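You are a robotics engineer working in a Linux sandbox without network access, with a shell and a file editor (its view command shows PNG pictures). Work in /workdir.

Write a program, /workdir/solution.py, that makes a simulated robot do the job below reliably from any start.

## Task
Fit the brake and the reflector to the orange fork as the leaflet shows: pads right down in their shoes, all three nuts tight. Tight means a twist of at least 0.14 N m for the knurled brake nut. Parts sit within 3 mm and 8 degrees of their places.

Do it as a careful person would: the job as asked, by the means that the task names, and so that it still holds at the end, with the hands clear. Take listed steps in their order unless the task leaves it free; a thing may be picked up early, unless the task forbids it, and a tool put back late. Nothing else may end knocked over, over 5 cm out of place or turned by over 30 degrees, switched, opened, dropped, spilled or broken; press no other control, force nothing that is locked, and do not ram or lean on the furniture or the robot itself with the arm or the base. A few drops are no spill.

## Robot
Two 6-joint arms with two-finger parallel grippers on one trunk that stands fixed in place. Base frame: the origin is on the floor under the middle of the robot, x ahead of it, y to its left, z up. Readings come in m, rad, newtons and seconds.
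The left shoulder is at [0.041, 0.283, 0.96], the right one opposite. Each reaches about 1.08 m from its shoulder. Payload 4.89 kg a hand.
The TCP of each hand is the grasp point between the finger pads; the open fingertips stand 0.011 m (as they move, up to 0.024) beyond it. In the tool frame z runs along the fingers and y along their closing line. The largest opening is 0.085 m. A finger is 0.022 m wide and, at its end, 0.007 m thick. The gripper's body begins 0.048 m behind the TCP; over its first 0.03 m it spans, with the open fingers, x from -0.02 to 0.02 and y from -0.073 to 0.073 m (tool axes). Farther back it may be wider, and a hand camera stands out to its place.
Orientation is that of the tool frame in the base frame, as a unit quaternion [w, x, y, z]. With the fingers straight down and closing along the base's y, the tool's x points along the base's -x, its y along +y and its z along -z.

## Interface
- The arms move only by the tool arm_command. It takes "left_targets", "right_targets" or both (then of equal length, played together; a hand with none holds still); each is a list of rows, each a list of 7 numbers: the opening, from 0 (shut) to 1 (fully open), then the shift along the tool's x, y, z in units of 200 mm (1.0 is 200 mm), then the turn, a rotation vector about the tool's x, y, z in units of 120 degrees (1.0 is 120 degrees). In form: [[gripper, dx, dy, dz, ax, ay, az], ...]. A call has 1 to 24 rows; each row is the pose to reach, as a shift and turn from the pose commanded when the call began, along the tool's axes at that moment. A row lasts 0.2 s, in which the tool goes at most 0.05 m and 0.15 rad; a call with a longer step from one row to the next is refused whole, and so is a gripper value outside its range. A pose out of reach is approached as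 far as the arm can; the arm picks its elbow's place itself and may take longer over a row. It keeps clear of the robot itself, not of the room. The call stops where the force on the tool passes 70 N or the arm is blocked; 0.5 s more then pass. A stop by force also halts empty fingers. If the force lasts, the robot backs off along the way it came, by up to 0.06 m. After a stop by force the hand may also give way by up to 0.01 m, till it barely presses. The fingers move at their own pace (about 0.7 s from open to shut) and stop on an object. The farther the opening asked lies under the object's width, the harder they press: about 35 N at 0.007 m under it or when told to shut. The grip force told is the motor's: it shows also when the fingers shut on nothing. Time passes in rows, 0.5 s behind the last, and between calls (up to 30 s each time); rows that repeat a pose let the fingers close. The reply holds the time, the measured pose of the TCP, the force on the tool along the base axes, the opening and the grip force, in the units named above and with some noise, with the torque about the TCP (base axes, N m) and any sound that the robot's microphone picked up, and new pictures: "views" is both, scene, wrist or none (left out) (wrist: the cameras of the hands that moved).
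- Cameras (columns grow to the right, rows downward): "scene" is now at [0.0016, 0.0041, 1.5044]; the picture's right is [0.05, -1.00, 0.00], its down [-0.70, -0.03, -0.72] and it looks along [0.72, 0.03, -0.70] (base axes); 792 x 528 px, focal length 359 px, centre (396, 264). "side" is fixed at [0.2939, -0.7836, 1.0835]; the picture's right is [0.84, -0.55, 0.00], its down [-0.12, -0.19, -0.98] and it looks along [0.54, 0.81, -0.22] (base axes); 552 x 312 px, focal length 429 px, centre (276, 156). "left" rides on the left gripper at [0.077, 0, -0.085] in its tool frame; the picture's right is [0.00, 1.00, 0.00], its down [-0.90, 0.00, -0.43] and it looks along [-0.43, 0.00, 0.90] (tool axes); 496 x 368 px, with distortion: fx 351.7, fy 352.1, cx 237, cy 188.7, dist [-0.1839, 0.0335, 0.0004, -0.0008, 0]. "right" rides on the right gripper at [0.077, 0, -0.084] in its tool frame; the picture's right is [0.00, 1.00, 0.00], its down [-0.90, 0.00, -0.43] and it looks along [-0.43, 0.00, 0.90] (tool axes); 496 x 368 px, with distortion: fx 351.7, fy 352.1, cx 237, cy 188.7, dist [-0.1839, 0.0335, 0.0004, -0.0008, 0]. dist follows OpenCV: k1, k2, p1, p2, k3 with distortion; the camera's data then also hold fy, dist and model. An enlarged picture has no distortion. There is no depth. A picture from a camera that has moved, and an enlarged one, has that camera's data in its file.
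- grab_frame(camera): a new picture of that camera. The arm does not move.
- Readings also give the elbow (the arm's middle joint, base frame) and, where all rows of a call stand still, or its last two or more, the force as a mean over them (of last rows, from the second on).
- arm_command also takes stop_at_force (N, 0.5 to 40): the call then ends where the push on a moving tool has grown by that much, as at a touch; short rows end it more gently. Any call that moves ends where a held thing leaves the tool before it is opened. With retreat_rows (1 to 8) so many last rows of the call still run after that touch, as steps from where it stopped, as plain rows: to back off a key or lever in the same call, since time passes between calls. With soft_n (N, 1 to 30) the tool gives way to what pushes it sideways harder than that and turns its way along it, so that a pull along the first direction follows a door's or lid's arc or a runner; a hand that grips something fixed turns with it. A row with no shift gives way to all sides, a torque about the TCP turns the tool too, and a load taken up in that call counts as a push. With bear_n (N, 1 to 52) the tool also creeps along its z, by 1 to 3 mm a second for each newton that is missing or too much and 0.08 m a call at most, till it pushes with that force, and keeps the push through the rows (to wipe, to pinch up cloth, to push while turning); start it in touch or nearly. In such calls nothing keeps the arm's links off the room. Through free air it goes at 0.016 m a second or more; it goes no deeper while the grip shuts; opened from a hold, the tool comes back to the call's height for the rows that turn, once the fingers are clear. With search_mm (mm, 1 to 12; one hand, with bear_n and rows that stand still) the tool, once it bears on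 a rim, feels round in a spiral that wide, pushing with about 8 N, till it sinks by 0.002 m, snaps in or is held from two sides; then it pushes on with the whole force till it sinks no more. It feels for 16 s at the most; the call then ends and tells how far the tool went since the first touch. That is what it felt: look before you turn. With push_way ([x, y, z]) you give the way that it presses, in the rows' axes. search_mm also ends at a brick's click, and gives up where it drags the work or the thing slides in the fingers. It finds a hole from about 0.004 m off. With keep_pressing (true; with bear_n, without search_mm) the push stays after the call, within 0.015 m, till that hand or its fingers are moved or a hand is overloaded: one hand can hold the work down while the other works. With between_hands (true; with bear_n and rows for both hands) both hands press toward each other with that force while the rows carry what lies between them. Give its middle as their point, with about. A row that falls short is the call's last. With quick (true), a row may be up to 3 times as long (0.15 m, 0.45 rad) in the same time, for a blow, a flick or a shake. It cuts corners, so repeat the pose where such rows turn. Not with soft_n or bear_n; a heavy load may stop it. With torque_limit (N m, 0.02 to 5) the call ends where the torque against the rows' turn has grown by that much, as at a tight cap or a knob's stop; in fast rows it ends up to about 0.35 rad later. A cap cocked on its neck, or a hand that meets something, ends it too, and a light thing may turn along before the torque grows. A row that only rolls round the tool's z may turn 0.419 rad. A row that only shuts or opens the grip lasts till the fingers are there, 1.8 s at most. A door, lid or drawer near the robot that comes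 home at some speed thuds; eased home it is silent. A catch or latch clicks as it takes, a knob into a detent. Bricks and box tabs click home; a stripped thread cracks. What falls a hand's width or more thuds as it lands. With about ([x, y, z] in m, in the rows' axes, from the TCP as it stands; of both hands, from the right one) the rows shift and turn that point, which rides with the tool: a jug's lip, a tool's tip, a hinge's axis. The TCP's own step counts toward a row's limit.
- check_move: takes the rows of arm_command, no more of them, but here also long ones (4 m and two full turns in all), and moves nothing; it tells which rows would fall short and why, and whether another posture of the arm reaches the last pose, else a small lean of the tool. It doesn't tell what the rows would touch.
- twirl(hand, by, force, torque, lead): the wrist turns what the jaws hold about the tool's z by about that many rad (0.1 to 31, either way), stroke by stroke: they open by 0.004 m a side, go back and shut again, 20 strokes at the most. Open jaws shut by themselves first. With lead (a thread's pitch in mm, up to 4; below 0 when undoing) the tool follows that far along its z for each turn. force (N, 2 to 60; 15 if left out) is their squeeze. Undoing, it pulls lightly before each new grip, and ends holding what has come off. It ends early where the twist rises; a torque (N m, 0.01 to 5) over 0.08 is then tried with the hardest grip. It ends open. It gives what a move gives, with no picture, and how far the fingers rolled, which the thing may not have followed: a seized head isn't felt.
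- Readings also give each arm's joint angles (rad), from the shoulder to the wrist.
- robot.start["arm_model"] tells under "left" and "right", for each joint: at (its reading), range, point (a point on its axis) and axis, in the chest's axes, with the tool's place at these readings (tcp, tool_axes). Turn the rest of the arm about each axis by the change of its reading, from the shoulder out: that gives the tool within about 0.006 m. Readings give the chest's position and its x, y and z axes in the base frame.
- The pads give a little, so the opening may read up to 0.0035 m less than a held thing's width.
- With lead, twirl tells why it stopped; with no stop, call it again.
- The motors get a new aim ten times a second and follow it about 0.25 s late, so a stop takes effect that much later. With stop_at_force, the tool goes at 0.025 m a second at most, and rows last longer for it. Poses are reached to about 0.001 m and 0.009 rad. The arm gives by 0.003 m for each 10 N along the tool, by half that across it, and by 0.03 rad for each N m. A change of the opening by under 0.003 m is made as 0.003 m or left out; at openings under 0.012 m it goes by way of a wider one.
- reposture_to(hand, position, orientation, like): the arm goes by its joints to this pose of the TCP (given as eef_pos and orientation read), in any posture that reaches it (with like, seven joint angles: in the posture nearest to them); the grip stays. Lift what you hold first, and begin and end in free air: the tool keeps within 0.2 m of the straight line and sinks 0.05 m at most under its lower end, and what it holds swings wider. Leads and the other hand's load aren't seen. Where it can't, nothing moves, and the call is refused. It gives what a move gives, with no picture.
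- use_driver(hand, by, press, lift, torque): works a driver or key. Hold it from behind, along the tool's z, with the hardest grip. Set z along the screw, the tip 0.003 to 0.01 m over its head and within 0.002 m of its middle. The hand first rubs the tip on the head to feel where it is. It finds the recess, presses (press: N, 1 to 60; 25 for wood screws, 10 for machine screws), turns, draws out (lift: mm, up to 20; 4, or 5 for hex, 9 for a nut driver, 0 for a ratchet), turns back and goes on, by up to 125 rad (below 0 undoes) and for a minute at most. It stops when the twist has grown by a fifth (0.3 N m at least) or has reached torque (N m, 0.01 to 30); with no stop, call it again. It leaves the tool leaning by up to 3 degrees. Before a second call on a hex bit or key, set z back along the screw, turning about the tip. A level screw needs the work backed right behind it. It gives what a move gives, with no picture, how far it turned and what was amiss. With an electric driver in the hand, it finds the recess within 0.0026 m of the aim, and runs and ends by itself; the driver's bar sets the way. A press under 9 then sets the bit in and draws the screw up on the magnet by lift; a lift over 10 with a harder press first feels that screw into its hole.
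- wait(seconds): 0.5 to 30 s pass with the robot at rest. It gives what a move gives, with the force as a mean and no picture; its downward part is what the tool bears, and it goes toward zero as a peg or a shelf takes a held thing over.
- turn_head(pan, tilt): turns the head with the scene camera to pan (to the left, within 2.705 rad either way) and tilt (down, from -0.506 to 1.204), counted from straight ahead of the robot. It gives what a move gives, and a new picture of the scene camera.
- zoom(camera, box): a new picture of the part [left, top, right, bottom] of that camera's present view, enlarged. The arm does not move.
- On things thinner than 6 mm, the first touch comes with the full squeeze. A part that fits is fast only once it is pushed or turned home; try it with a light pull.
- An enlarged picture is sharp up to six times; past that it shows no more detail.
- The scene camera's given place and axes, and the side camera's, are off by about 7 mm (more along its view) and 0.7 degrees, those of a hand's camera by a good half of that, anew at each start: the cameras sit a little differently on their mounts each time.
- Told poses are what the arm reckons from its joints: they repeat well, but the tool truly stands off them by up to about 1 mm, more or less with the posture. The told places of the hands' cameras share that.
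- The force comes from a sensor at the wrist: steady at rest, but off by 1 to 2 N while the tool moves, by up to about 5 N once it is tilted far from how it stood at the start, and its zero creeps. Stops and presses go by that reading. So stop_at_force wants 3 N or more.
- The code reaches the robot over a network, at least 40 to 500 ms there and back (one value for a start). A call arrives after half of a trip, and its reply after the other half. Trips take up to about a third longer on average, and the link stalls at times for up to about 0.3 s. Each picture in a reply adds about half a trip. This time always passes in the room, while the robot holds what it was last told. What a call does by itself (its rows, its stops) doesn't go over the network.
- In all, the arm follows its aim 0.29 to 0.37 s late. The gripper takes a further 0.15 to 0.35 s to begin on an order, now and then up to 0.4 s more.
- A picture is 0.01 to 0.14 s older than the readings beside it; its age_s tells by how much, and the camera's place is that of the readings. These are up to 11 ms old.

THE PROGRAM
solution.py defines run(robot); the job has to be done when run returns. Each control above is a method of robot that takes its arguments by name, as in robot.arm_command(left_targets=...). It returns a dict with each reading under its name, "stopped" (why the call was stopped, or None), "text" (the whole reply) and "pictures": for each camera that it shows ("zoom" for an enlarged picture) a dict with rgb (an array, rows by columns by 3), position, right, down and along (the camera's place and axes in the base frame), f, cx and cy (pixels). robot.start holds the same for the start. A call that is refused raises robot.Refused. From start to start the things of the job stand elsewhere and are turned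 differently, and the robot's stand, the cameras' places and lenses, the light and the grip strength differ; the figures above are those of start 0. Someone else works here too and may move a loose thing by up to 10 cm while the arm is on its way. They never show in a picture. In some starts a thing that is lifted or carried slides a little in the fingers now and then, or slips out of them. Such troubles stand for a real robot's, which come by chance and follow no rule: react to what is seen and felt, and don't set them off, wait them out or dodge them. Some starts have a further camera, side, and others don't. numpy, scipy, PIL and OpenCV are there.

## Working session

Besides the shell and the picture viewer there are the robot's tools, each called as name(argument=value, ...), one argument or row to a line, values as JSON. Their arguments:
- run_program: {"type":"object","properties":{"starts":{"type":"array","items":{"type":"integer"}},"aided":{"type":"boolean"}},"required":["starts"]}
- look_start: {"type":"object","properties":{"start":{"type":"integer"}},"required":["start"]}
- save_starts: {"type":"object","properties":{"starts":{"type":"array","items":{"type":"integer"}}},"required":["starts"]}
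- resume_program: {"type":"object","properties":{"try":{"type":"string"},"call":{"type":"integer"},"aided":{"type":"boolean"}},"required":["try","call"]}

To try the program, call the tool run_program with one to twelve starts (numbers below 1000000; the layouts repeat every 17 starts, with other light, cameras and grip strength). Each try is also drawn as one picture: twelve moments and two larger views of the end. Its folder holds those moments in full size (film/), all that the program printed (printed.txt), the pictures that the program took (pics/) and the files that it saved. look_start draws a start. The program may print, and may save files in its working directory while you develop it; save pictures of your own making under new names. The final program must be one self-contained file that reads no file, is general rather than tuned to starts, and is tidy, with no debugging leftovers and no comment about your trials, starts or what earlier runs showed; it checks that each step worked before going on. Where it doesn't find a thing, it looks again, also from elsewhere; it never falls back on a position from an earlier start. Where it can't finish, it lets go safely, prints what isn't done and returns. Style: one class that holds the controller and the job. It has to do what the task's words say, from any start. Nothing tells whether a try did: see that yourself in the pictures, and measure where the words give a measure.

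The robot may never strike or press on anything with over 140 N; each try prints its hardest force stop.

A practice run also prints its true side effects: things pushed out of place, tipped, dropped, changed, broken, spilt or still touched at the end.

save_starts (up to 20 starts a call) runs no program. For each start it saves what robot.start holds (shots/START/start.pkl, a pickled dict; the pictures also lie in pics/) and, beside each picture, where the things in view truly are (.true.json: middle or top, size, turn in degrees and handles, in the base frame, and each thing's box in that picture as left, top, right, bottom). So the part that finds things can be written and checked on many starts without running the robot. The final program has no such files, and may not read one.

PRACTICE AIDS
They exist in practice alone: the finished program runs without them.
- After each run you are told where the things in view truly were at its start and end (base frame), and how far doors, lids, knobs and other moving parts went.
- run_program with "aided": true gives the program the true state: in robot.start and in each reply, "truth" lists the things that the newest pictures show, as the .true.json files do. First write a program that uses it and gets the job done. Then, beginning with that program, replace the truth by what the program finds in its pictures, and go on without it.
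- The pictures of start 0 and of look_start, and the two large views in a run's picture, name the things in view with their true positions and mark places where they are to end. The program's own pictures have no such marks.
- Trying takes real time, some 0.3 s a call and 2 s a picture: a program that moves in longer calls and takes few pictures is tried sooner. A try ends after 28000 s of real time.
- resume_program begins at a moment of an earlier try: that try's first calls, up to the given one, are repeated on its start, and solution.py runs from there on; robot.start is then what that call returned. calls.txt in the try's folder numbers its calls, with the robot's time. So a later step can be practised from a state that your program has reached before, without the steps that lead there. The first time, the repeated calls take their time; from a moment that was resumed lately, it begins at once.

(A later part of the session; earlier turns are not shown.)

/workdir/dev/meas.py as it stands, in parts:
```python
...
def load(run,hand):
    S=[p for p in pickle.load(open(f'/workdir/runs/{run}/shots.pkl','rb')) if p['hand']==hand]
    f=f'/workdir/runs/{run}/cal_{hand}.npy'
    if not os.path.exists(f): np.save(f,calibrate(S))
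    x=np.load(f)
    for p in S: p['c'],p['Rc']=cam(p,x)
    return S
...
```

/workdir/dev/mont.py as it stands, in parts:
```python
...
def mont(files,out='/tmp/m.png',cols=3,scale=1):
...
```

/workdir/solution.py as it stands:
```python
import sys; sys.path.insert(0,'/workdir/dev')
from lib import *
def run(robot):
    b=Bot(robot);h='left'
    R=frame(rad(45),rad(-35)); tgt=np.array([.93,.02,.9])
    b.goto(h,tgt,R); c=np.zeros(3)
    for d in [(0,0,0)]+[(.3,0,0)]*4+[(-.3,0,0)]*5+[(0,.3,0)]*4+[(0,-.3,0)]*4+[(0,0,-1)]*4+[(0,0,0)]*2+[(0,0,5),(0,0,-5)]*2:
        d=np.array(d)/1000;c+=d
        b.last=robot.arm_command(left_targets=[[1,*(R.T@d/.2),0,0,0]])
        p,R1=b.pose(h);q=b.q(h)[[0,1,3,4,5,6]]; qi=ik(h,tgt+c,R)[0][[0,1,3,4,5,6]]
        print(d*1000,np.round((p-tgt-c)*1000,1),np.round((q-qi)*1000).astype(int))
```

```bash
cd /workdir; cat dev/kin.py dev/lib.py dev/ba.py dev/edge.py
```

```text
import numpy as np, pickle
from scipy.spatial.transform import Rotation as Rot
def unit(v): v=np.asarray(v,float); return v/np.linalg.norm(v)
def rot(v): return Rot.from_rotvec(v).as_matrix()
def fk(m,q,chest=(0,0,.96)):
    R=np.eye(3);t=np.zeros(3);pts=[]
    for i in range(7):
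        a=np.array(m['axis'][i],float);p=np.array(m['point'][i],float)
        pts.append(R@p+t+chest)
        if not a.any(): continue
        Ri=rot(unit(a)*(q[i]-m['at'][i])); t=t+R@(p-Ri@p);R=R@Ri
    return R@np.array(m['tcp'])+t+chest, R@np.array(m['tool_axes']).T, pts
def ik(hand,p,R):
    """analytic; returns q (7), margin (m of slack in reach)"""
    s=1 if hand=='right' else -1
    M=np.diag([1,s,1.])
    p=M@p-np.array([.06,-.42,.96]); t=M@R[:,2]; x=M@R[:,0]
    w=p-.242*t
    r=np.hypot(w[0],w[1])
    q1=np.arctan2(w[1],w[0])-np.arcsin(min(1,.134/r))
    er=np.array([np.cos(q1),np.sin(q1),0]);el=np.array([-np.sin(q1),np.cos(q1),0])
    u=np.cross(t,el); n=np.linalg.norm(u); u=u/n
    q5=np.arctan2(n,t@el)
    c=w-.1*u
    a,b=c@er,c[2]; d=np.hypot(a,b)
    q3=np.arccos(np.clip((d*d-.425**2-.392**2)/(2*.425*.392),-1,1))
    q2=np.arctan2(a,b)-np.arctan2(.392*np.sin(q3),.425+.392*np.cos(q3))
    phi=np.arctan2(-u[2],u@er)
    q4=q2+q3-phi
    q6=np.arctan2(-np.cross(u,t)@x*-1,-u@x)
    return np.array([q1,q2,0,q3,q4,q5,q6]), .817-d
def frame(tilt,az,flip=True):
    """tool leaning by tilt toward azimuth az, closing line level; camera on top if flip"""
    h=np.array([np.cos(az),np.sin(az),0]);z=h*np.sin(tilt)+np.array([0,0,-np.cos(tilt)])
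    x=h*np.cos(tilt)+np.array([0,0,np.sin(tilt)])
    if not flip: x=-x
    return np.column_stack([x,np.cross(z,x),z])
if __name__=='__main__':
    st=pickle.load(open('../shots/0/start.pkl','rb'))
    rng=np.random.default_rng(0)
    for h in('left','right'):
        m=st['arm_model'][h]
        for k in range(4):
            q=np.array(m['at'])+rng.uniform(-.7,.7,7)*[1,1,0,1,1,1,2]
            p,R,_=fk(m,q); print(h,np.round(q,3),np.round(ik(h,p,R)[0],3))
import sys; sys.path.insert(0,'/workdir/dev')
import numpy as np, pickle, cv2
from scipy.spatial.transform import Rotation as Rot
from kin import *
rad=np.radians
CAM_P=np.array([.077,0,-.085]); CAM_A=unit([-.43,0,.903])
class Bot:
    def __init__(s,robot):
        s.r=robot; s.last=robot.start; s.open={h:min(1,robot.start[h+'_finger_gap']/.085) for h in('left','right')}; s.shots=[]
    def pose(s,h):
        w,x,y,z=s.last[h+'_orientation']
        return np.array(s.last[h+'_eef_pos']),Rot.from_quat([x,y,z,w]).as_matrix()
    def q(s,h): return np.array(s.last[h+'_joint angles'])
    def rows(s,h,poses,g=None):
        p0,R0=s.pose(h); g=s.open[h] if g is None else g
        return [[float(g),*map(float,R0.T@(p-p0)/.2),*map(float,Rot.from_matrix(R0.T@R).as_rotvec()/rad(120))] for p,R in poses]
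    def cmd(s,h,poses,g=None,**k):
        s.last=s.r.arm_command(**{h+'_targets':s.rows(h,poses,g)},**k)
        if g is not None: s.open[h]=g
        if s.last['stopped']: print('STOP',s.last['stopped'])
        return s.last
    def line(s,h,p,R=None,step=.04,turn=.13,g=None,**k):
        p0,R0=s.pose(h); R=R0 if R is None else R; p=np.array(p,float)
        w=Rot.from_matrix(R0.T@R).as_rotvec()
        n=int(max(1,np.ceil(np.linalg.norm(p-p0)/step),np.ceil(np.linalg.norm(w)/turn)))
        P=[(p0+(p-p0)*i/n,R0@rot(w*i/n)) for i in range(1,n+1)]
        for i in range(0,n,20):
            r=s.cmd(h,P[i:i+20],g,**k)
            if r['stopped']: break
        return r
    def goto(s,h,p,R,**k):
        p=np.array(p,float); p0,R0=s.pose(h); q1,m=ik(h,p,R)
        assert m>0 and abs(q1[6])<3.04,(m,q1)
        def split(R):
            z=R[:,2]; ax=np.cross([0,0,-1.],z); n=np.linalg.norm(ax)
            v=ax*np.arctan2(n,-z[2])/max(n,1e-9); F=rot(-v)@R
            return v,np.arctan2(F[1,0],F[0,0])
        (v0,a0),(v1,a1)=split(R0),split(R)
        D=np.diag([1.,-1,-1])
        best=None
        for kk in(0,-1,1):
            da=(a1-a0+np.pi)%(2*np.pi)-np.pi+2*np.pi*kk
            n=int(max(1,np.ceil(np.linalg.norm(p-p0)/.04),np.ceil((np.linalg.norm(v1-v0)+abs(da))/.135)))
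            P=[(p0+(p-p0)*i/n,rot(v0+(v1-v0)*i/n)@rot([0,0,a0+da*i/n])@D) for i in range(1,n+1)]
            Q=np.array([s.q(h)[6]]+[ik(h,*x)[0][6] for x in P])
            if abs(np.diff(Q)).max()<1.5: best=P;break
        assert best is not None,'no way'
        for i in range(0,n,22):
            r=s.cmd(h,P[i:i+22],**k)
            if r['stopped']: break
        return r
    def settle(s,h,p,R,n=2,tol=.0002):
        for i in range(n):
            p0,R0=s.pose(h)
            if np.linalg.norm(p-p0)<tol and Rot.from_matrix(R0.T@R).magnitude()<.003: break
            s.cmd(h,[(p,R)])
    def grip(s,h,w):
        return s.cmd(h,[s.pose(h)],g=min(1,w/.085))
    def view_pose(s,target,dist,tilt,az,flip=True):
        R=frame(rad(tilt),rad(az),flip)
        return np.array(target)-R@(CAM_P+CAM_A*dist),R
    def snap(s,h,box=None,tag=''):
        r=s.r.grab_frame(camera=h) if box is None else s.r.zoom(camera=h,box=[float(b) for b in box])
        pic=dict(r['pictures'][h if box is None else 'zoom']); pic['hand']=h; pic['tag']=tag
        if h in('left','right'): pic['tcp'],pic['R']=s.pose(h)
        s.shots.append(pic); return pic
    def zoom_at(s,h,target,half,tag=''):
        p,R=s.pose(h); c=R.T@(np.array(target)-p)-CAM_P
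        dn=np.cross(CAM_A,[0,1,0]); z=c@CAM_A; x,y=c[1]/z,c@dn/z
        r2=x*x+y*y;k=1-.1839*r2+.0335*r2*r2
        u,v=237+351.7*x*k,188.7+352*y*k; w=max(41.4,351.7*half/z); hh=w*368/496
        u=np.clip(u,w,496-w);v=np.clip(v,hh,368-hh)
        return s.snap(h,[u-w,v-hh,u+w,v+hh],tag)
    def save(s,name='shots.pkl'): pickle.dump(s.shots,open(name,'wb'))
    def show(s,h,tag=''):
        l=s.last; print(tag,l['time_s'],l[h+'_eef_pos'],'F',l[h+'_wrist_force'],'T',l[h+'_torque'],'gap',l[h+'_finger_gap'],l[h+'_grasp_force'],l['stopped'])
import numpy as np,cv2,pickle,sys
from scipy.optimize import least_squares
from kin import *
def norm_pts(p,uv):
    K=np.array([[p['f'],0,p['cx']],[0,p.get('fy',p['f']),p['cy']],[0,0,1]])
    return cv2.undistortPointsIter(np.asarray(uv,float).reshape(-1,1,2),K,np.array(p.get('dist',np.zeros(5)),float),None,None,(3,30,1e-9)).reshape(-1,2)
def told(p):
    R=np.column_stack([p['right'],p['down'],p['along']]);U,_,V=np.linalg.svd(R);return np.array(p['position']),U@V
def cam(p,x):
    c,R=told(p);return c+R@x[:3],R@rot(x[3:6])
def matches(S):
    sift=cv2.SIFT_create(contrastThreshold=.015)
    F=[]
    for p in S:
        k,d=sift.detectAndCompute(cv2.cvtColor(p['rgb'],cv2.COLOR_RGB2GRAY),None)
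        F.append((norm_pts(p,np.array([a.pt for a in k])+.25),d))
    M=[]
    for i in range(len(S)):
        for j in range(i):
            if np.linalg.norm(np.array(S[i]['position'])-S[j]['position'])<.01: continue
            m=[(a.queryIdx,a.trainIdx) for a,b in cv2.BFMatcher().knnMatch(F[i][1],F[j][1],k=2) if a.distance<.7*b.distance]
            if len(m)>5: m=np.array(m);M.append((i,j,F[i][0][m[:,0]],F[j][0][m[:,1]]))
    return M
def gap(S,M,x):
    out=[];pts=[]
    for i,j,a,b in M:
        c1,R1=cam(S[i],x);c2,R2=cam(S[j],x)
        d1=np.c_[a,np.ones(len(a))]@R1.T;d2=np.c_[b,np.ones(len(b))]@R2.T
        n=np.cross(d1,d2);nn=np.linalg.norm(n,axis=1)
        out.append(n@(c2-c1)/nn); t=np.einsum('ij,ij->i',np.cross(c2-c1,d2),n)/nn**2;pts.append(c1+d1*t[:,None])
    return np.concatenate(out),np.concatenate(pts)
def calibrate(S,verbose=True):
    M=matches(S);x=np.zeros(6)
    g,P=gap(S,M,x);ok=(abs(g)<.012)&(P[:,2]>.72)&(P[:,2]<1.0)
    for sc in(3,1,.3):
        x=least_squares(lambda x:np.r_[gap(S,M,x)[0][ok]*1000,x[:3]*20,x[3:]*10],x,loss='cauchy',f_scale=sc,x_scale=.003).x
    g,P=gap(S,M,x)
    if verbose:
        print('n',ok.sum(),'x',np.round(x[:3]*1000,2),np.round(np.degrees(x[3:]),3),'med',np.median(abs(g[ok]))*1000)
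        k=0
        for i,j,a,b in M:
            gg=g[k:k+len(a)][ok[k:k+len(a)]];k+=len(a)
            if len(gg)>8 and verbose>1: print(i,j,len(gg),'%.2f %.2f'%(np.median(gg)*1000,np.median(abs(gg-np.median(gg)))*1000))
        h,e=np.histogram(P[ok&(abs(g)<.0005),2],np.arange(.725,.745,.001));print(h)
    return x
if __name__=='__main__':
    S=pickle.load(open(sys.argv[1],'rb'));calibrate(S,2)
import numpy as np,cv2
from scipy.optimize import least_squares
from kin import rot,unit
def ring(x,y,r,n=32,turn=0):
    a=np.arange(n)*2*np.pi/n+turn
    return np.c_[x+r*np.cos(a),y+r*np.sin(a)]
def rectangle(x0,x1,y0,y1): return np.array([(x0,y0),(x1,y0),(x1,y1),(x0,y1)],float)
def prism(low,z0,z1,high=None,axes=(0,1,2),edges=True):
    low=np.array(low,float);high=low if high is None else np.array(high,float)
    a=np.c_[low,np.full(len(low),z0)][:,axes];b=np.c_[high,np.full(len(low),z1)][:,axes]
    return dict(a=a,b=b,edges=edges)
def rim(poly,z,closed=True):
    a=np.c_[poly,np.full(len(poly),z)]
    return dict(rim=a,closed=closed)
def build(*pieces,step=1.5,like=None):
    segs=[];solids=[]
    for k,pc in enumerate(pieces):
        if 'rim' in pc:
            a=pc['rim'];up=np.array([0,0,1.])
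            segs+=[(a[i],a[(i+1)%len(a)],up,up,0,-1) for i in range(len(a)-(not pc['closed']))];continue
        a,b=pc['a'],pc['b'];n=len(a);mid=(a+b).mean(0)/2
        an,bn=np.roll(a,-1,0),np.roll(b,-1,0)
        N=np.vstack([np.cross(an-a,b-a),np.cross(a[1]-a[0],a[2]-a[1]),np.cross(b[1]-b[0],b[2]-b[1])])
        O=np.vstack([a,a[0],b[0]]);N/=np.linalg.norm(N,axis=1,keepdims=True);N*=np.sign(((O-mid)*N).sum(1))[:,None]
        solids.append((N,(N*O).sum(1)))
        if pc['edges']:
            for i in range(n):
                me=len(solids)-1
                segs+=[(a[i],an[i],N[i],N[n],0,me),(b[i],bn[i],N[i],N[n+1],0,me),(a[i],b[i],N[i],N[i-1 if i else n-1],n>12,me)]
    A,B,N1,N2,S,own=[np.array(x) for x in zip(*segs)]
    if like is None:
        cnt=np.maximum(1,np.round(np.linalg.norm(B-A,axis=1)/step)).astype(int)
        i=np.repeat(np.arange(len(A)),cnt);t=np.concatenate([(np.arange(c)+.5)/c for c in cnt])
        P=A[i]+(B-A)[i]*t[:,None];keep=np.ones(len(i),bool)
        for k,(N,d) in enumerate(solids): keep&=(own[i]==k)|(own[i]<0)|((P@N.T-d).max(1)>.1)
        i,t=i[keep],t[keep]
    else: i,t=like['i'],like['t']
    T=(B-A)[i];T=T/np.linalg.norm(T,axis=1,keepdims=True)
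    return dict(P=(A[i]+(B-A)[i]*t[:,None])/1000,T=T,N1=N1[i],N2=N2[i],S=S[i].astype(bool),solids=[(N,d/1000) for N,d in solids],i=i,t=t)
def hidden(solids,P,eye):
    out=np.zeros(len(P),bool)
    for N,d in solids:
        h=P@N.T-d+8e-5;r=(eye-P)@N.T
        with np.errstate(divide='ignore',invalid='ignore'): t=-h/r
        out|=np.where(r<0,t,0).max(1).clip(0)<np.where(r>0,t,1).min(1).clip(max=1)
    return out
def visible(m,eye):
    f1=((eye-m['P'])*m['N1']).sum(1)>0;f2=((eye-m['P'])*m['N2']).sum(1)>0
    k=np.flatnonzero(np.where(m['S'],f1!=f2,f1|f2))
    return k[~hidden(m['solids'],m['P'][k],eye)]
def project(p,P):
    q=(P-p['c'])@p['Rc']
    return q[...,:2]/q[...,2:]*p['f']+[p['cx']-.5,p['cy']-.5]
def prep(p):
    if 'im' not in p: p['im']=cv2.GaussianBlur(np.log(p['rgb'].astype('f4')+25),(0,0),.7)
    return p['im']
def match(p,m,t,R,reach,others=()):
    """edge points of the model in picture p: indices, found pixel, normal, strength"""
    k=visible(m,R.T@(p['c']-t));P=m['P'][k]@R.T+t
    for mo,to,Ro in others:
        o=~hidden(mo['solids'],(P-to)@Ro,Ro.T@(p['c']-to));k,P=k[o],P[o]
    uv=project(p,P);d=project(p,P+m['T'][k]@R.T*1e-3)-uv;L=np.linalg.norm(d,axis=1)
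    scale=p['f']/np.linalg.norm(P-p['c'],axis=1).mean()/1000 if len(P) else 1
    H,W=p['rgb'].shape[:2]
    ok=(L>.3*scale)&(uv[:,0]>3)&(uv[:,0]<W-4)&(uv[:,1]>3)&(uv[:,1]<H-4)
    k,uv,d=k[ok],uv[ok],d[ok]/L[ok,None];n=d[:,::-1]*[-1,1]
    if not len(k): return k,uv,n,np.zeros(0),scale
    w=max(reach*scale,2);s=np.arange(-np.ceil(w)-1.5,np.ceil(w)+1.6,.5)
    prof=0
    for e in(-1,0,1):
        g=(uv[:,None]+n[:,None]*s[:,None]+d[:,None]*e*max(1,.4*scale)).astype('f4')
        prof=prof+cv2.remap(prep(p),g[...,0],g[...,1],cv2.INTER_LINEAR,borderMode=cv2.BORDER_REPLICATE)/3
    g=np.linalg.norm(prof[:,2:]-prof[:,:-2],axis=2);s=s[2:-2]
    a,b,c=g[:,:-2],g[:,1:-1],g[:,2:]
    sc=np.where((b>=a)&(b>=c),np.sqrt(b)*np.exp(-.5*(s/(.7*w))**2),0)
    j=sc.argmax(1);r=np.arange(len(j));a,b,c=a[r,j],b[r,j],c[r,j]
    off=s[j]+.25*(a-c)/np.minimum(a-2*b+c,-1e-9)
    st=np.where(sc[r,j]>0,b,0)
    return k,uv+n*np.where(st>0,off,0)[:,None],n,st,scale
def fit(S,model,t,R,reaches=(3,2,1,.6,.4),free=(0,1,2,3,4,5),shape=None,others=(),prior=None):
    """model: dict or function(shape values)->pieces"""
    t=np.array(t,float);free=list(free)
    x0=np.zeros(0) if shape is None else np.array(shape,float)
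    for reach in reaches:
        m=model if shape is None else build(*model(x0))
        M=[match(p,m,t,R,reach,others) for p in S]
        def res(x):
            d=np.zeros(6);d[free]=x[:len(free)]
            mm=m if shape is None else build(*model(x0+x[len(free):]),like=m)
            Q=mm['P']@(rot(d[3:]/50)@R).T+t+d[:3]/1000
            return np.concatenate([((project(p,Q[k])-q)*n).sum(1)/sc*np.minimum(1,st/.08) for p,(k,q,n,st,sc) in zip(S,M)]+[x*.05])
        x=least_squares(res,np.zeros(len(free)+len(x0)),loss='cauchy',f_scale=reach/3,max_nfev=8,diff_step=None).x
        d=np.zeros(6);d[free]=x[:len(free)];t=t+d[:3]/1000;R=rot(d[3:]/50)@R;x0=x0+x[len(free):]
    m=model if shape is None else build(*model(x0))
    good=[]
    for p in S:
        k,q,n,st,sc=match(p,m,t,R,.8,others)
        e=((project(p,m['P'][k]@R.T+t)-q)*n).sum(1)/sc;good.append(((abs(e)<.35)&(st>.03)).mean() if len(k) else 0)
    return t,R,x0,np.round(good,2)
def draw(p,items,up=2,crop=True):
    im=cv2.resize((255*(p['rgb']/255.)**.75).astype('u1'),None,fx=up,fy=up,interpolation=cv2.INTER_CUBIC);U=[]
    for m,t,R in items:
        k=visible(m,R.T@(p['c']-t));uv=(project(p,m['P'][k]@R.T+t)+.5)*up-.5;U.append(uv)
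        for u,v in uv:
            if abs(u)+abs(v)<9999: cv2.circle(im,(int(u*16),int(v*16)),14,(0,255,0),-1,cv2.LINE_AA,4)
    if crop:
        U=np.vstack(U);a=np.maximum(U.min(0)-15,0).astype(int);b=np.maximum(U.max(0)+15,1).astype(int)
        c=im[a[1]:b[1],a[0]:b[0]]
        if c.size: im=c
    return im
```

```bash
cd /workdir; cat dev/meas.py dev/mont.py dev/shapes1.py dev/shapes2.py dev/shapes3.py; cat shots/0/pics/*scene*.true.json | head -c 5000; ls shots/0 shots/0/pics runs/006_start0
```

```text
import numpy as np,cv2,pickle,os
from ba import *
from mont import mont
def load(run,hand):
    S=[p for p in pickle.load(open(f'/workdir/runs/{run}/shots.pkl','rb')) if p['hand']==hand]
    f=f'/workdir/runs/{run}/cal_{hand}.npy'
    if not os.path.exists(f): np.save(f,calibrate(S))
    x=np.load(f)
    for p in S: p['c'],p['Rc']=cam(p,x)
    return S
def proj(p,P):
    q=(np.asarray(P,float)-p['c'])@p['Rc']; x=q[...,:2]/q[...,2:]
    if 'dist' in p and np.any(p['dist']):
        k1,k2,p1,p2,_=p['dist'];r2=(x**2).sum(-1,keepdims=True);x=x*(1+k1*r2+k2*r2*r2)
    return x*[p['f'],p.get('fy',p['f'])]+[p['cx']-.5,p['cy']-.5]
def ray(p,uv):
    d=p['Rc']@np.r_[norm_pts(p,np.array(uv)+.5)[0],1];return d/np.linalg.norm(d)
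def tri(obs):
    A=np.zeros((3,3));b=np.zeros(3)
    for p,uv in obs:
        d=ray(p,uv);M=np.eye(3)-np.outer(d,d);A+=M;b+=M@p['c']
    return np.linalg.solve(A,b)
def rect(p,o,ex,ey,xr,yr,ppm=8,grid=5,gain=1):
    xs=np.arange(xr[0],xr[1],1/ppm);ys=np.arange(yr[1],yr[0],-1/ppm)
    P=np.asarray(o)+xs[None,:,None]*np.asarray(ex)/1000+ys[:,None,None]*np.asarray(ey)/1000
    uv=proj(p,P).astype('f4');im=cv2.remap(p['rgb'],uv[...,0],uv[...,1],cv2.INTER_CUBIC)
    im=(255*(im/255.)**(1/gain)).astype('u1')
    ov=im.copy()
    for x in range(int(np.ceil(xr[0]/grid))*grid,int(xr[1])+1,grid):
        u=int(round((x-xr[0])*ppm));cv2.line(ov,(u,0),(u,im.shape[0]),(0,255,255),1)
        if x%(2*grid)==0: cv2.putText(im,str(x),(u+1,im.shape[0]-4),0,.4,(0,255,0));cv2.putText(ov,str(x),(u+1,im.shape[0]-4),0,.4,(0,255,0))
    for y in range(int(np.ceil(yr[0]/grid))*grid,int(yr[1])+1,grid):
        v=int(round((yr[1]-y)*ppm));cv2.line(ov,(0,v),(im.shape[1],v),(0,255,255),1)
        if y%(2*grid)==0: cv2.putText(im,str(y),(1,v-2),0,.4,(0,255,0));cv2.putText(ov,str(y),(1,v-2),0,.4,(0,255,0))
    return cv2.addWeighted(im,.7,ov,.3,0)
import sys,glob
from PIL import Image,ImageDraw
def mont(files,out='/tmp/m.png',cols=3,scale=1):
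    ims=[Image.open(f).convert('RGB') if isinstance(f,str) else Image.fromarray(f) for f in files]
    w=int(max(i.width for i in ims)*scale);h=int(max(i.height for i in ims)*scale)
    cols=min(cols,len(ims))
    W=Image.new('RGB',(w*cols,h*((len(ims)+cols-1)//cols)))
    for k,im in enumerate(ims):
        im=im.resize((int(im.width*scale),int(im.height*scale)),Image.LANCZOS)
        ImageDraw.Draw(im).text((3,3),files[k].split('/')[-1][:-4] if isinstance(files[k],str) else str(k),fill=(0,255,0))
        W.paste(im,((k%cols)*w,(k//cols)*h))
    W.save(out)
if __name__=='__main__':
    mont(sys.argv[3:],cols=int(sys.argv[1]),scale=float(sys.argv[2]))
from meas import *
from edge import *
L=load('006_start0','left');R=load('006_start0','right')
K=rot([0,0,-np.pi/2]);O=np.array([.885,-.035,.739])
def kit(x,y,z=0): return O+K@[x/1000,y/1000,z/1000]
out=[]
def go(name,tags,f,x0,t,R0=K,free=(0,1,2),reaches=(2.5,1.5,1,.6,.4,.4),show=2,src=None):
    S=[p for p in (src or L+R) if p['tag'] in tags]
    t,Rr,_,g=fit(S,build(*f(np.array(x0,float))),t,R0,free=free,reaches=reaches[:3])
    t,Rr,x,g=fit(S,f,t,Rr,shape=x0,free=free,reaches=reaches[1:])
    print(name,np.round(K.T@(t-O)*1000,2),np.round(x,2).tolist(),g)
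    for p in S[-show:]: out.append(draw(p,[(build(*f(x)),t,Rr)]))
    return t,Rr,x
if __name__=='__main__':
    def boss(x): return [prism(rectangle(x[0],x[1],-x[2],x[2]),x[3],0),prism(ring(0,0,x[4]),0,x[5]),prism(ring(0,0,x[6]),x[5],x[7]),prism(ring(0,0,x[6]),x[7],x[8],ring(0,0,x[9])),rim(rectangle(x[10],x[11],-x[12],x[12]),0)]
    b0=[-13,12,11,-5,4,13.5,3,41,43,2,-11,-7.3,2]
    go('near',['near'],boss,b0,kit(-1.8,-41,66));go('far',['far'],boss,b0,kit(-1.8,43,66))
    def crown(x): return [prism(rectangle(x[0],x[1],-x[2],x[2]),-8,0),prism(ring(0,0,x[3]),0,x[4]),prism(ring(0,0,x[3]),x[4],x[5],ring(0,0,x[6])),prism(ring(x[7],0,x[8]),0,x[9])]
    go('crown',['crown'],crown,[-10,51,9,3,11.5,13,2,19,2.4,6],kit(133.5,.4,68))
    def ann(x): return [prism(ring(0,0,x[0]),-x[1],0),rim(ring(0,0,x[2]),0)]
    go('washer',['washer'],ann,[9,2,4],kit(-65,-185,14),show=1);go('sleeve',['sleeve'],ann,[7,12,4],kit(-65,-130,24),show=1);go('nut',['nut'],ann,[9,10,4],kit(50,-160,22),show=1)
    def pad(x):
        lo=[(-x[0],-x[2]),(x[0],-x[2]),(x[1],x[2]),(-x[1],x[2])];hi=[(-x[3],-x[5]),(x[3],-x[5]),(x[4],x[5]),(-x[4],x[5])]
        return [prism(lo,-48,-x[6]),prism(lo,-x[6],0,hi)]
    go('pad',['pad1'],pad,[6.2,4.2,4,5.2,3.4,3.2,2.5],kit(-165,-175,60),show=1)
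    go('pad',['pad2'],pad,[6.2,4.2,4,5.2,3.4,3.2,2.5],kit(-120,-175,60),show=1)
    def refl(x): return [prism(rectangle(x[0],x[1]+1,-x[2],x[2]),-x[3],0),prism(rectangle(x[1],x[4],-x[5],x[5]),x[6],x[7]),rim(ring(0,0,x[8]),0),rim(ring(x[9],0,x[10]),0),rim(rectangle(x[11],x[12],-x[13],x[13]),x[14])]
    go('refl',['refl'],refl,[-9,28,9,2,64,26,-3,5,3.5,19,3,30,62,24,7],kit(329.7,.4,13.3))
    def rest(x): return [prism(ring(0,0,x[0]),0,x[1]),prism(ring(0,0,x[2]),x[1],x[3]),prism(rectangle(x[4],x[5],x[6],x[7]),0,x[8])]
    go('rest',['rest'],rest,[6,41,3.7,50,69,80,-17,13,47],kit(235.2,-134,0),show=1)
    mont(out,cols=6,scale=.6)
from meas import *
from edge import *
from scipy.spatial.transform import Rotation as Rot
names='hubr hubh hole w0 kx ki ko tx ti to barh sx0 sx1 sb sf stop sbot chb chw0 chw1 floor boltr boltz nx0 nx1 ny nz0 nz1 pinx pinr pinz a b c d e f'.split()
X0=dict(hubr=11,hubh=16,hole=5,w0=8,kx=42,ki=5.5,ko=-7.5,tx=102,ti=8,to=0,barh=9,sx0=21,sx1=39,sb=16,sf=23.5,stop=0,sbot=-50,chb=18.5,chw0=6.3,chw1=5,floor=2,boltr=3,boltz=-5,nx0=25,nx1=35,ny=-13.5,nz0=-9.5,nz1=0,pinx=-9,pinr=1.2,pinz=-20)
def arm(s,v):
    g=dict(zip(names,v));globals().update({'_'+k:x for k,x in g.items()})
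    m=lambda P:np.array(P,float)*[1,s]
    pc=[prism(ring(0,0,_hubr),-_hubh,0),rim(ring(0,0,_hole),0),
        prism(m([(0,-_w0),(_kx,_ko),(_kx,_ki),(0,_w0)]),-_barh,0),prism(m([(_kx,_ko),(_tx,_to),(_tx,_ti),(_kx,_ki)]),-_barh,0),
        prism(m(rectangle(_sx0,_sx1,_sb,_chb)),_sbot,_stop),
        prism(m([(_sx0,_chb),(30-_chw0,_chb),(30-_chw1,_sf),(_sx0,_sf)]),_sbot,_stop),prism(m([(_sx1,_chb),(30+_chw0,_chb),(30+_chw1,_sf),(_sx1,_sf)]),_sbot,_stop),
        prism(m(rectangle(_sx0,_sx1,_sb,_sf)),_sbot-_floor,_sbot),
        prism(ring(30,_boltz,_boltr,16),s*4,s*_sb,axes=(0,2,1)),prism(m(rectangle(_nx0,_nx1,_ny,-6)),_nz0,_nz1),
        prism(ring(_pinx,0,_pinr,16),_pinz,-_hubh)]
    if s<0: pc.append(prism(m(ring(_a,_b,_c,6,np.pi/6)),0,_d))
    else: pc.append(prism(m(rectangle(_a,_b,_c,_d)),_e,_f))
    return pc
def x0(s): return np.array([X0[n] for n in names[:-6]]+([97,4,5.8,5,0,0] if s<0 else [97,109,-1.5,9.5,-10.5,1.5]))
if __name__=='__main__':
    import json
    out=[]
    for run,hand,tag,s,start in [('005_start12','right','clamp brake arm',-1,12),('006_start0','left','cradle',1,0),('005_start3','right','clamp brake arm',-1,3),('005_start7','left','cradle brake arm',1,7),('005_start2','right','clamp brake arm',-1,2),('005_start4','left','cradle brake arm',1,4)]:
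        S=[p for p in load(run,hand) if p['tag']==tag]
        tr=[t for t in json.load(open(f'../shots/{start}/pics/000_scene.true.json'))['things'] if t['name'][:5]==tag[:5]][0]
        m=build(*arm(s,x0(s)));best=None
        for pitch in(-10,0,10):
            R=Rot.from_euler('ZYX',[tr['yaw'],pitch,s*tr['tilt']],degrees=True).as_matrix()
            t=np.array(tr['centre'])-R@[.047,s*.005,-.025]
            r=fit(S,m,t,R,reaches=(8,5,3,2,1))
            if best is None or r[3].mean()>best[3].mean(): best=r
        t,R,x,g=fit(S,lambda v:arm(s,v),best[0],best[1],shape=x0(s),reaches=(2,1.5,1,.7,.5))
        print(run,g,np.round(Rot.from_matrix(R).as_euler('ZYX',degrees=True),1));print(' '.join(f'{n}={v:.1f}' for n,v in zip(names,x)))
        for p in (S[0],S[2]): out.append(draw(p,[(build(*arm(s,x)),t,R)]))
    mont(out[:8],cols=4,scale=.65)
from meas import *
from edge import *
out=[]
S=load('007_start0','left')
for p in S:
    g=p['gap']*500
    f=lambda x:[prism(rectangle(-x[0],11,s*(g+x[1]),s*(g+x[2])),-x[3],0) for s in(1,-1)]+[prism(rectangle(-x[0],11.01,s*(g+x[4]),s*(g+x[2])),-x[3],0.01) for s in(1,-1)][:0]
    tip=11+13*(1-(g/42.5)**2)
    t,R,x,q=fit([p],f,p['tcp']+p['R']@[0,0,tip/1000],p['R'],shape=[11,0,6.5,37.5,1.3],free=(1,2),reaches=(2.5,1.5,1,.6,.4))
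    print(p['gap'],np.round(p['R'].T@(t-p['tcp'])*1000,2),np.round(x,2),q)
    out.append(draw(p,[(build(*f(x)),t,R)]))
L=load('006_start0','left');B=[p for p in L if p['tag']=='booster']
K=rot([0,0,-np.pi/2])
def booster(x):
    a=np.linspace(-1,1,27)*np.radians(x[3]);c=np.c_[x[0]+x[1]*np.cos(a),x[2]*np.sin(a)];n=np.c_[x[2]*np.cos(a),x[1]*np.sin(a)];n/=np.linalg.norm(n,axis=1,keepdims=True)
    return [rim(c+n*x[4],0,False),rim(c-n*x[4],0,False)]+[rim(ring(0,s*x[5],x[6]),0) for s in(1,-1)]+[rim((ring(0,0,x[7])[8:25]@np.array([[np.cos(.5),np.sin(.5)],[-np.sin(.5),np.cos(.5)]])+[0,x[5]])*[1,s],0,False) for s in(1,-1)]
t,R,x,q=fit(B,booster,(.885,.351,.756),K,shape=[31,50.5,50,122,9,42,3.5,9],free=(0,1,2,5),reaches=(2.5,1.5,1,.6,.5))
print(t,np.round(x,2),q);out+=[draw(p,[(build(*booster(x)),t,R)]) for p in B]
mont(out,cols=4,scale=.55)
{"time_s": 0.0, "things": [{"name": "cradle brake arm", "centre": [0.73, 0.344, 0.743], "size": [0.12, 0.04, 0.052], "yaw": 16.0, "tilt": 55, "foot_top_z": [0.703, 0.783], "box": [282, 255, 304, 285]}, {"name": "clamp brake arm", "centre": [0.689, -0.214, 0.745], "size": [0.114, 0.04, 0.055], "yaw": -92.0, "tilt": 54, "foot_top_z": [0.711, 0.78], "box": [468, 279, 509, 298]}, {"name": "brake pad", "centre": [0.71, 0.13, 0.769], "size": [0.012, 0.008, 0.06], "yaw": -90.0, "tilt": 0, "foot_top_z": [0.739, 0.799], "box": [362, 266, 367, 279]}, {"name": "boss washer", "centre": [0.7, 0.03, 0.752], "size": [0.018, 0.018, 0.002], "yaw": -90.0, "tilt": 0, "foot_top_z": [0.751, 0.753]}, {"name": "booster sleeve", "centre": [0.755, 0.03, 0.757], "size": [0.014, 0.014, 0.012], "yaw": -90.0, "tilt": 0, "foot_top_z": [0.751, 0.763]}, {"name": "brake pad", "centre": [0.71, 0.085, 0.769], "size": [0.012, 0.008, 0.06], "yaw": -90.0, "tilt": 0, "foot_top_z":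 [0.739, 0.799], "box": [378, 266, 383, 279]}, {"name": "boss washer", "centre": [0.7, -0.018, 0.752], "size": [0.018, 0.018, 0.002], "yaw": -90.0, "tilt": 0, "foot_top_z": [0.751, 0.753]}, {"name": "booster sleeve", "centre": [0.755, -0.018, 0.757], "size": [0.014, 0.014, 0.012], "yaw": -90.0, "tilt": 0, "foot_top_z": [0.751, 0.763]}, {"name": "brake booster", "centre": [0.885, 0.309, 0.753], "size": [0.1, 0.118, 0.005], "yaw": -90.0, "tilt": 0, "foot_top_z": [0.751, 0.756], "box": [297, 225, 331, 249]}, {"name": "white reflector", "centre": [0.885, -0.393, 0.754], "size": [0.073, 0.052, 0.011], "yaw": -90.0, "tilt": 0, "foot_top_z": [0.749, 0.76], "box": [525, 236, 551, 248]}, {"name": "knurled brake nut", "centre": [0.725, -0.085, 0.756], "size": [0.018, 0.018, 0.01], "yaw": -90.0, "tilt": 0, "foot_top_z": [0.751, 0.761], "box": [438, 272, 445, 279]}, {"name": "knurled brake nut", "centre": [0.725, -0.135, 0.756], "size": [0.018, 0.018, 0.01], "yaw": -90.0, "tilt": 0, "foot_top_z": [0.751, 0.761], "box": [456, 273, 462, 279]}, {"name": "knurled brake nut", "centre": [0.726, -0.185, 0.756], "size": [0.018, 0.018, 0.01], "yaw": -83.0, "tilt": 0, "foot_top_z": [0.751, 0.761], "box": [473, 273, 480, 279]}]}runs/006_start0:
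cal_left.npy
cal_right.npy
calls.txt
film
film.png
pics
printed.txt
shots.pkl
solution.py

shots/0:
pics
start.pkl

shots/0/pics:
000_left.json
000_left.png
000_left.true.json
000_right.json
000_right.png
000_right.true.json
000_scene.json
000_scene.png
000_scene.true.json
000_side.json
000_side.png
000_side.true.json
```

View /workdir/start0/pics/000_scene.png

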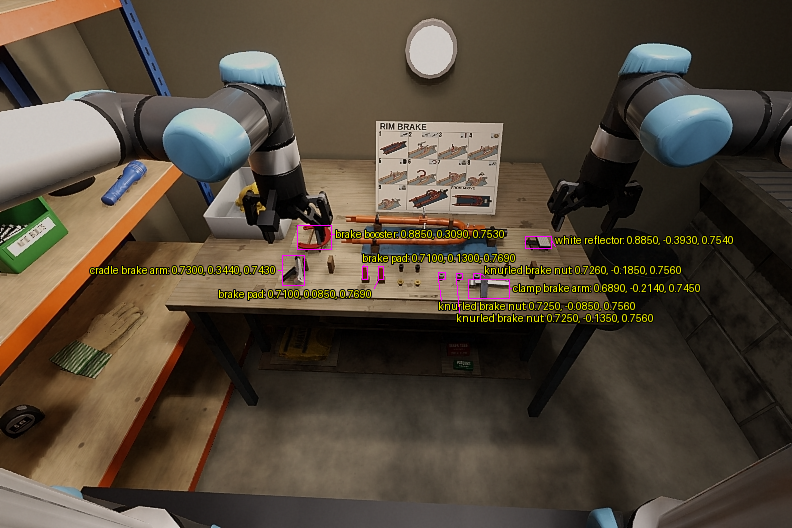

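```bash
cd /workdir; ls runs/002_start0/pics runs/003_start0/pics runs/004_start0/pics | head -80; ls pics
```

```text
runs/002_start0/pics:
000_left.json
000_left.png
000_right.json
000_right.png
000_scene.json
000_scene.png
000_side.json
000_side.png
001_zoom.json
001_zoom.png
002_zoom.json
002_zoom.png
003_zoom.json
003_zoom.png
004_zoom.json
004_zoom.png
005_zoom.json
005_zoom.png
006_zoom.json
006_zoom.png
007_zoom.json
007_zoom.png
008_zoom.json
008_zoom.png

runs/003_start0/pics:
000_left.json
000_left.png
000_right.json
000_right.png
000_scene.json
000_scene.png
000_side.json
000_side.png
006_right.json
006_right.png
007_zoom.json
007_zoom.png
010_right.json
010_right.png
011_zoom.json
011_zoom.png
013_right.json
013_right.png
014_zoom.json
014_zoom.png
017_right.json
017_right.png
018_zoom.json
018_zoom.png
020_right.json
020_right.png
021_zoom.json
021_zoom.png
024_right.json
024_right.png
025_zoom.json
025_zoom.png
027_right.json
027_right.png
028_zoom.json
028_zoom.png
031_right.json
031_right.png
032_zoom.json
032_zoom.png

runs/004_start0/pics:
000_left.json
000_left.png
000_right.json
000_right.png
000_scene.json
000_scene.png
000_side.json
000_side.png
004_zoom.json
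004_zoom.png
005_zoom.json
```

```bash
cd /workdir/dev; cat > /tmp/a.py <<'E'
import sys; sys.path.insert(0,'/workdir/dev')
from meas import *
out=[]
for run in ['005_start2','005_start5','005_start7','005_start14']:
    for h in ('left','right'):
        S=[p for p in load(run,h) if p['tag']=='wide']
        out.append(S[0]['rgb'])
mont(out,cols=4,scale=.8)
E
python3 /tmp/a.py
```

```text
(no output)
```

View /tmp/m.png

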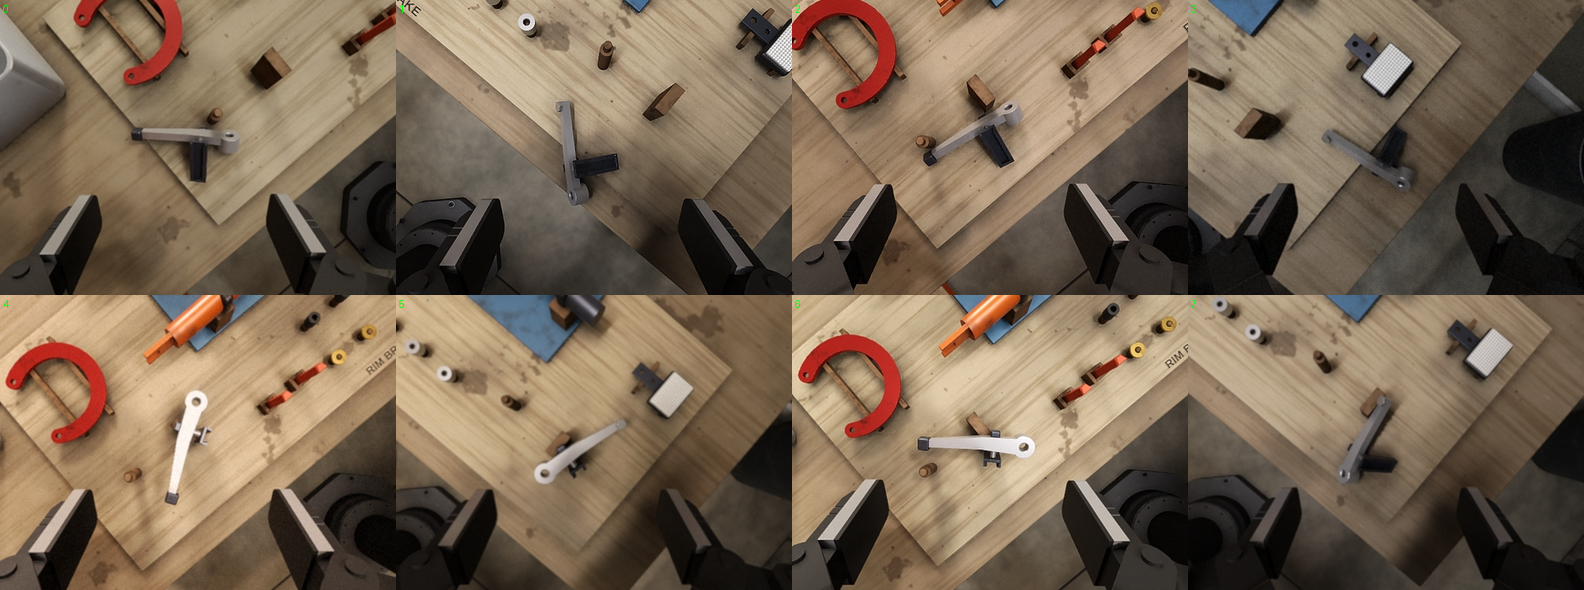

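```bash
cd /workdir; cat > /tmp/a.py <<'E'
import pickle,numpy as np
for s in (0,5,11):
    st=pickle.load(open(f'shots/{s}/start.pkl','rb'))
    print(st['chest position'],st['chest axes'],st['head pan, tilt'],st['left_eef_pos'],st['right_eef_pos'])
    if s==0:
        print(list(st.keys()))
        for h in ('left','right'): print(st['arm_model'][h])
        print({k:(v if k!='rgb' else v.shape) for k,v in st['pictures']['left'].items()})
    print({k:(v if k!='rgb' else v.shape) for k,v in st['pictures']['scene'].items()})
S=pickle.load(open('runs/005_start2/shots.pkl','rb'))
for p in S[:7]: print({k:(v if k!='rgb' else v.shape) for k,v in p.items() if k not in('R','tcp')})
E
python3 /tmp/a.py; cat runs/005_start2/solution.py; head -20 runs/005_start2/calls.txt | cut -c1-150
```

```text
[0.0, -0.0001, 0.9599] [[1.0, 0.0, 0.0], [0.0, 1.0, 0.0], [0.0, 0.0, 1.0]] [0.045, 0.773] [0.5158, 0.2212, 1.0657] [0.5721, -0.3195, 1.0654]
['stopped', 'text', 'time_s', 'left_eef_pos', 'left_orientation', 'left_wrist_force', 'left_torque', 'left_finger_gap', 'left_grasp_force', 'left_joint angles', 'left_elbow', 'right_eef_pos', 'right_orientation', 'right_wrist_force', 'right_torque', 'right_finger_gap', 'right_grasp_force', 'right_joint angles', 'right_elbow', 'chest position', 'chest axes', 'head pan, tilt', 'pictures', 'arm_model']
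{'at': [0.13718, -0.01222, 0.0, 1.78058, 1.76645, 1.56853, 0.1391], 'range': [[-2.96706, 2.96706], [-1.65806, 1.95477], [0.0, 0.0], [0.03491, 2.86234], [-1.15192, 4.76475], [-2.96706, 2.96706], [-3.05433, 3.05433]], 'point': [[0.06, 0.42, 0.0], [0.0411, 0.2833, 0.0], [0.0411, 0.2833, 0.0], [0.0539, 0.4138, 0.425], [0.4347, 0.3612, 0.3481], [0.4173, 0.2354, 0.3481], [0.5161, 0.2215, 0.2479]], 'axis': [[0.0, 0.0, -1.0], [0.1368, 0.9906, 0.0], [0.0, 0.0, 0.0], [0.1368, 0.9906, 0.0], [-0.1368, -0.9906, 0.0], [0.9906, -0.1368, -0.0018], [0.0021, 0.002, 1.0]], 'slides': [False, False, False, False, False, False, False], 'tcp': [0.5158, 0.2212, 0.1058], 'tool_axes': [[-1.0, -0.0019, 0.0021], [-0.0019, 1.0, -0.002], [-0.0021, -0.002, -1.0]]}
{'at': [-0.0665, 0.0466, 0.0, 1.72264, 1.77029, 1.57045, -0.06737], 'range': [[-2.96706, 2.96706], [-1.65806, 1.95477], [0.0, 0.0], [0.03491, 2.86234], [-1.15192, 4.76475], [-2.96706, 2.96706], [-3.05433, 3.05433]], 'point': [[0.06, -0.42, 0.0], [0.0692, -0.2823, 0.0], [0.0692, -0.2823, 0.0], [0.0802, -0.4143, 0.4245], [0.4637, -0.4399, 0.3473], [0.4721, -0.3132, 0.3473], [0.572, -0.3198, 0.2474]], 'axis': [[0.0, 0.0, 1.0], [0.0665, 0.9978, 0.0], [0.0, 0.0, 0.0], [0.0665, 0.9978, 0.0], [-0.0665, -0.9978, 0.0], [-0.9978, 0.0665, -0.0011], [0.0011, 0.0003, -1.0]], 'slides': [False, False, False, False, False, False, False], 'tcp': [0.5721, -0.3197, 0.1053], 'tool_axes': [[-1.0, -0.0009, -0.0011], [-0.0009, 1.0, 0.0002], [0.0011, 0.0003, -1.0]]}
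{'position': array([0.4391, 0.2202, 1.1494]), 'right': array([-0.0023,  1.    , -0.0014]), 'down': array([0.9036, 0.0027, 0.4285]), 'along': array([ 4.285e-01, -3.000e-04, -9.036e-01]), 'f': 351.7, 'cx': 237.0, 'cy': 188.7, 'fy': 352.1, 'dist': array([-0.1839,  0.0335,  0.0004, -0.0008,  0.    ]), 'model': 'radial', 'age_s': 0.027, 'rgb': (368, 496, 3)}
{'position': array([0.0016, 0.0041, 1.5044]), 'right': array([ 0.0458, -0.999 ,  0.    ]), 'down': array([-0.6972, -0.032 , -0.7161]), 'along': array([ 0.7154,  0.0328, -0.698 ]), 'f': 358.7, 'cx': 396.0, 'cy': 264.0, 'age_s': 0.036, 'rgb': (528, 792, 3)}
[-0.0001, -0.0001, 0.9599] [[1.0, -0.0004, 0.0], [0.0004, 1.0, 0.0], [0.0, 0.0, 1.0]] [-0.12, 0.681] [0.5247, 0.1977, 1.0361] [0.5874, -0.331, 1.0401]
{'position': array([ 0.0053, -0.011 ,  1.5127]), 'right': array([-0.1205, -0.9927,  0.    ]), 'down': array([-0.6247,  0.0758, -0.7771]), 'along': array([ 0.7715, -0.0936, -0.6293]), 'f': 381.6, 'cx': 396.0, 'cy': 264.0, 'age_s': 0.034, 'rgb': (528, 792, 3)}
[-0.0002, -0.0001, 0.96] [[1.0, -0.0004, 0.0], [0.0004, 1.0, 0.0], [0.0, 0.0, 1.0]] [0.169, 0.614] [0.5109, 0.2315, 1.0361] [0.5294, -0.1842, 1.0437]
{'position': array([0.0073, 0.016 , 1.5189]), 'right': array([ 0.1685, -0.9857,  0.    ]), 'down': array([-0.568 , -0.0971, -0.8173]), 'along': array([ 0.8056,  0.1377, -0.5763]), 'f': 388.5, 'cx': 396.0, 'cy': 264.0, 'age_s': 0.037, 'rgb': (528, 792, 3)}
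{'position': array([0.7946, 0.5076, 1.0119]), 'right': array([-0.6417, -0.767 , -0.0017]), 'down': array([-0.7669,  0.6417,  0.0093]), 'along': array([-0.006 ,  0.0073, -1.    ]), 'f': 291.6, 'cx': 233.1, 'cy': 190.0, 'age_s': 0.025, 'rgb': (369, 496, 3), 'hand': 'left', 'tag': 'wide'}
{'position': array([0.7945, 0.5075, 1.0119]), 'right': array([-0.6419, -0.7668, -0.002 ]), 'down': array([-0.7667,  0.6419,  0.0094]), 'along': array([-0.0059,  0.0076, -1.    ]), 'f': 652.7, 'cx': 246.2, 'cy': 186.5, 'age_s': 0.039, 'rgb': (369, 496, 3), 'hand': 'left', 'tag': 'cradle brake arm'}
{'position': array([0.7179, 0.5609, 0.9737]), 'right': array([-0.5717, -0.8205, -0.0027]), 'down': array([-0.757 ,  0.5288, -0.3838]), 'along': array([ 0.3163, -0.2175, -0.9234]), 'f': 597.5, 'cx': 246.3, 'cy': 185.0, 'age_s': 0.039, 'rgb': (369, 496, 3), 'hand': 'left', 'tag': 'cradle brake arm'}
{'position': array([0.8064, 0.5854, 0.9774]), 'right': array([-0.9854,  0.1699, -0.0025]), 'down': array([ 0.1608,  0.9272, -0.3383]), 'along': array([-0.0552, -0.3337, -0.941 ]), 'f': 594.8, 'cx': 246.6, 'cy': 182.2, 'age_s': 0.027, 'rgb': (369, 496, 3), 'hand': 'left', 'tag': 'cradle brake arm'}
{'position': array([0.7719, 0.388 , 0.9585]), 'right': array([-9.850e-01,  1.726e-01, -7.000e-04]), 'down': array([0.148 , 0.8468, 0.5108]), 'along': array([ 0.0888,  0.5031, -0.8597]), 'f': 597.5, 'cx': 247.2, 'cy': 186.2, 'age_s': 0.048, 'rgb': (369, 496, 3), 'hand': 'left', 'tag': 'cradle brake arm'}
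{'position': array([0.8927, 0.4393, 0.9581]), 'right': array([-0.5732, -0.8194,  0.0011]), 'down': array([-0.7044,  0.4935,  0.5102]), 'along': array([-0.4186,  0.2917, -0.8601]), 'f': 596.9, 'cx': 247.5, 'cy': 185.3, 'age_s': 0.049, 'rgb': (369, 496, 3), 'hand': 'left', 'tag': 'cradle brake arm'}
{'position': array([ 0.714 , -0.1682,  1.0118]), 'right': array([ 0.6439, -0.765 , -0.    ]), 'down': array([-0.765 , -0.6439,  0.0057]), 'along': array([-0.0044, -0.0036, -1.    ]), 'f': 291.6, 'cx': 233.1, 'cy': 190.0, 'age_s': 0.037, 'rgb': (369, 496, 3), 'hand': 'right', 'tag': 'wide'}
import sys; sys.path.insert(0,'/workdir/dev')
from lib import *
def run(robot):
    b=Bot(robot)
    T={t['name']:np.array(t['centre']) for t in robot.start['truth']}
    for h,name,sg in(('left','cradle brake arm',-1),('right','clamp brake arm',1)):
        tgt=T[name]+[0,0,.01]
        for d,t,a in[(.26,25,40),(.24,48,35),(.24,45,100),(.24,-5,100),(.24,-5,35)]:
            p,R=b.view_pose(tgt,d,t,a*sg)
            try: b.goto(h,p,R)
            except AssertionError as e: print('skip',e); continue
            if d>.25: b.snap(h,[0,0,496,368],'wide')
            b.zoom_at(h,tgt,.095,name)
        b.goto(h,p+[-.1,-sg*.05,.1],R)
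    b.save()
1 5.3 s arm_command
2 5.7 s zoom
3 6.1 s zoom
4 8.1 s arm_command
5 8.4 s zoom
6 12.6 s arm_command
7 12.9 s zoom
8 15.6 s arm_command
9 15.9 s zoom
10 19.1 s arm_command
11 19.4 s zoom
12 21.4 s arm_command
13 26.8 s arm_command
14 27.1 s zoom
15 27.6 s zoom
16 29.6 s arm_command
17 29.9 s zoom
18 34.1 s arm_command
19 34.4 s zoom
20 37.0 s arm_command
```

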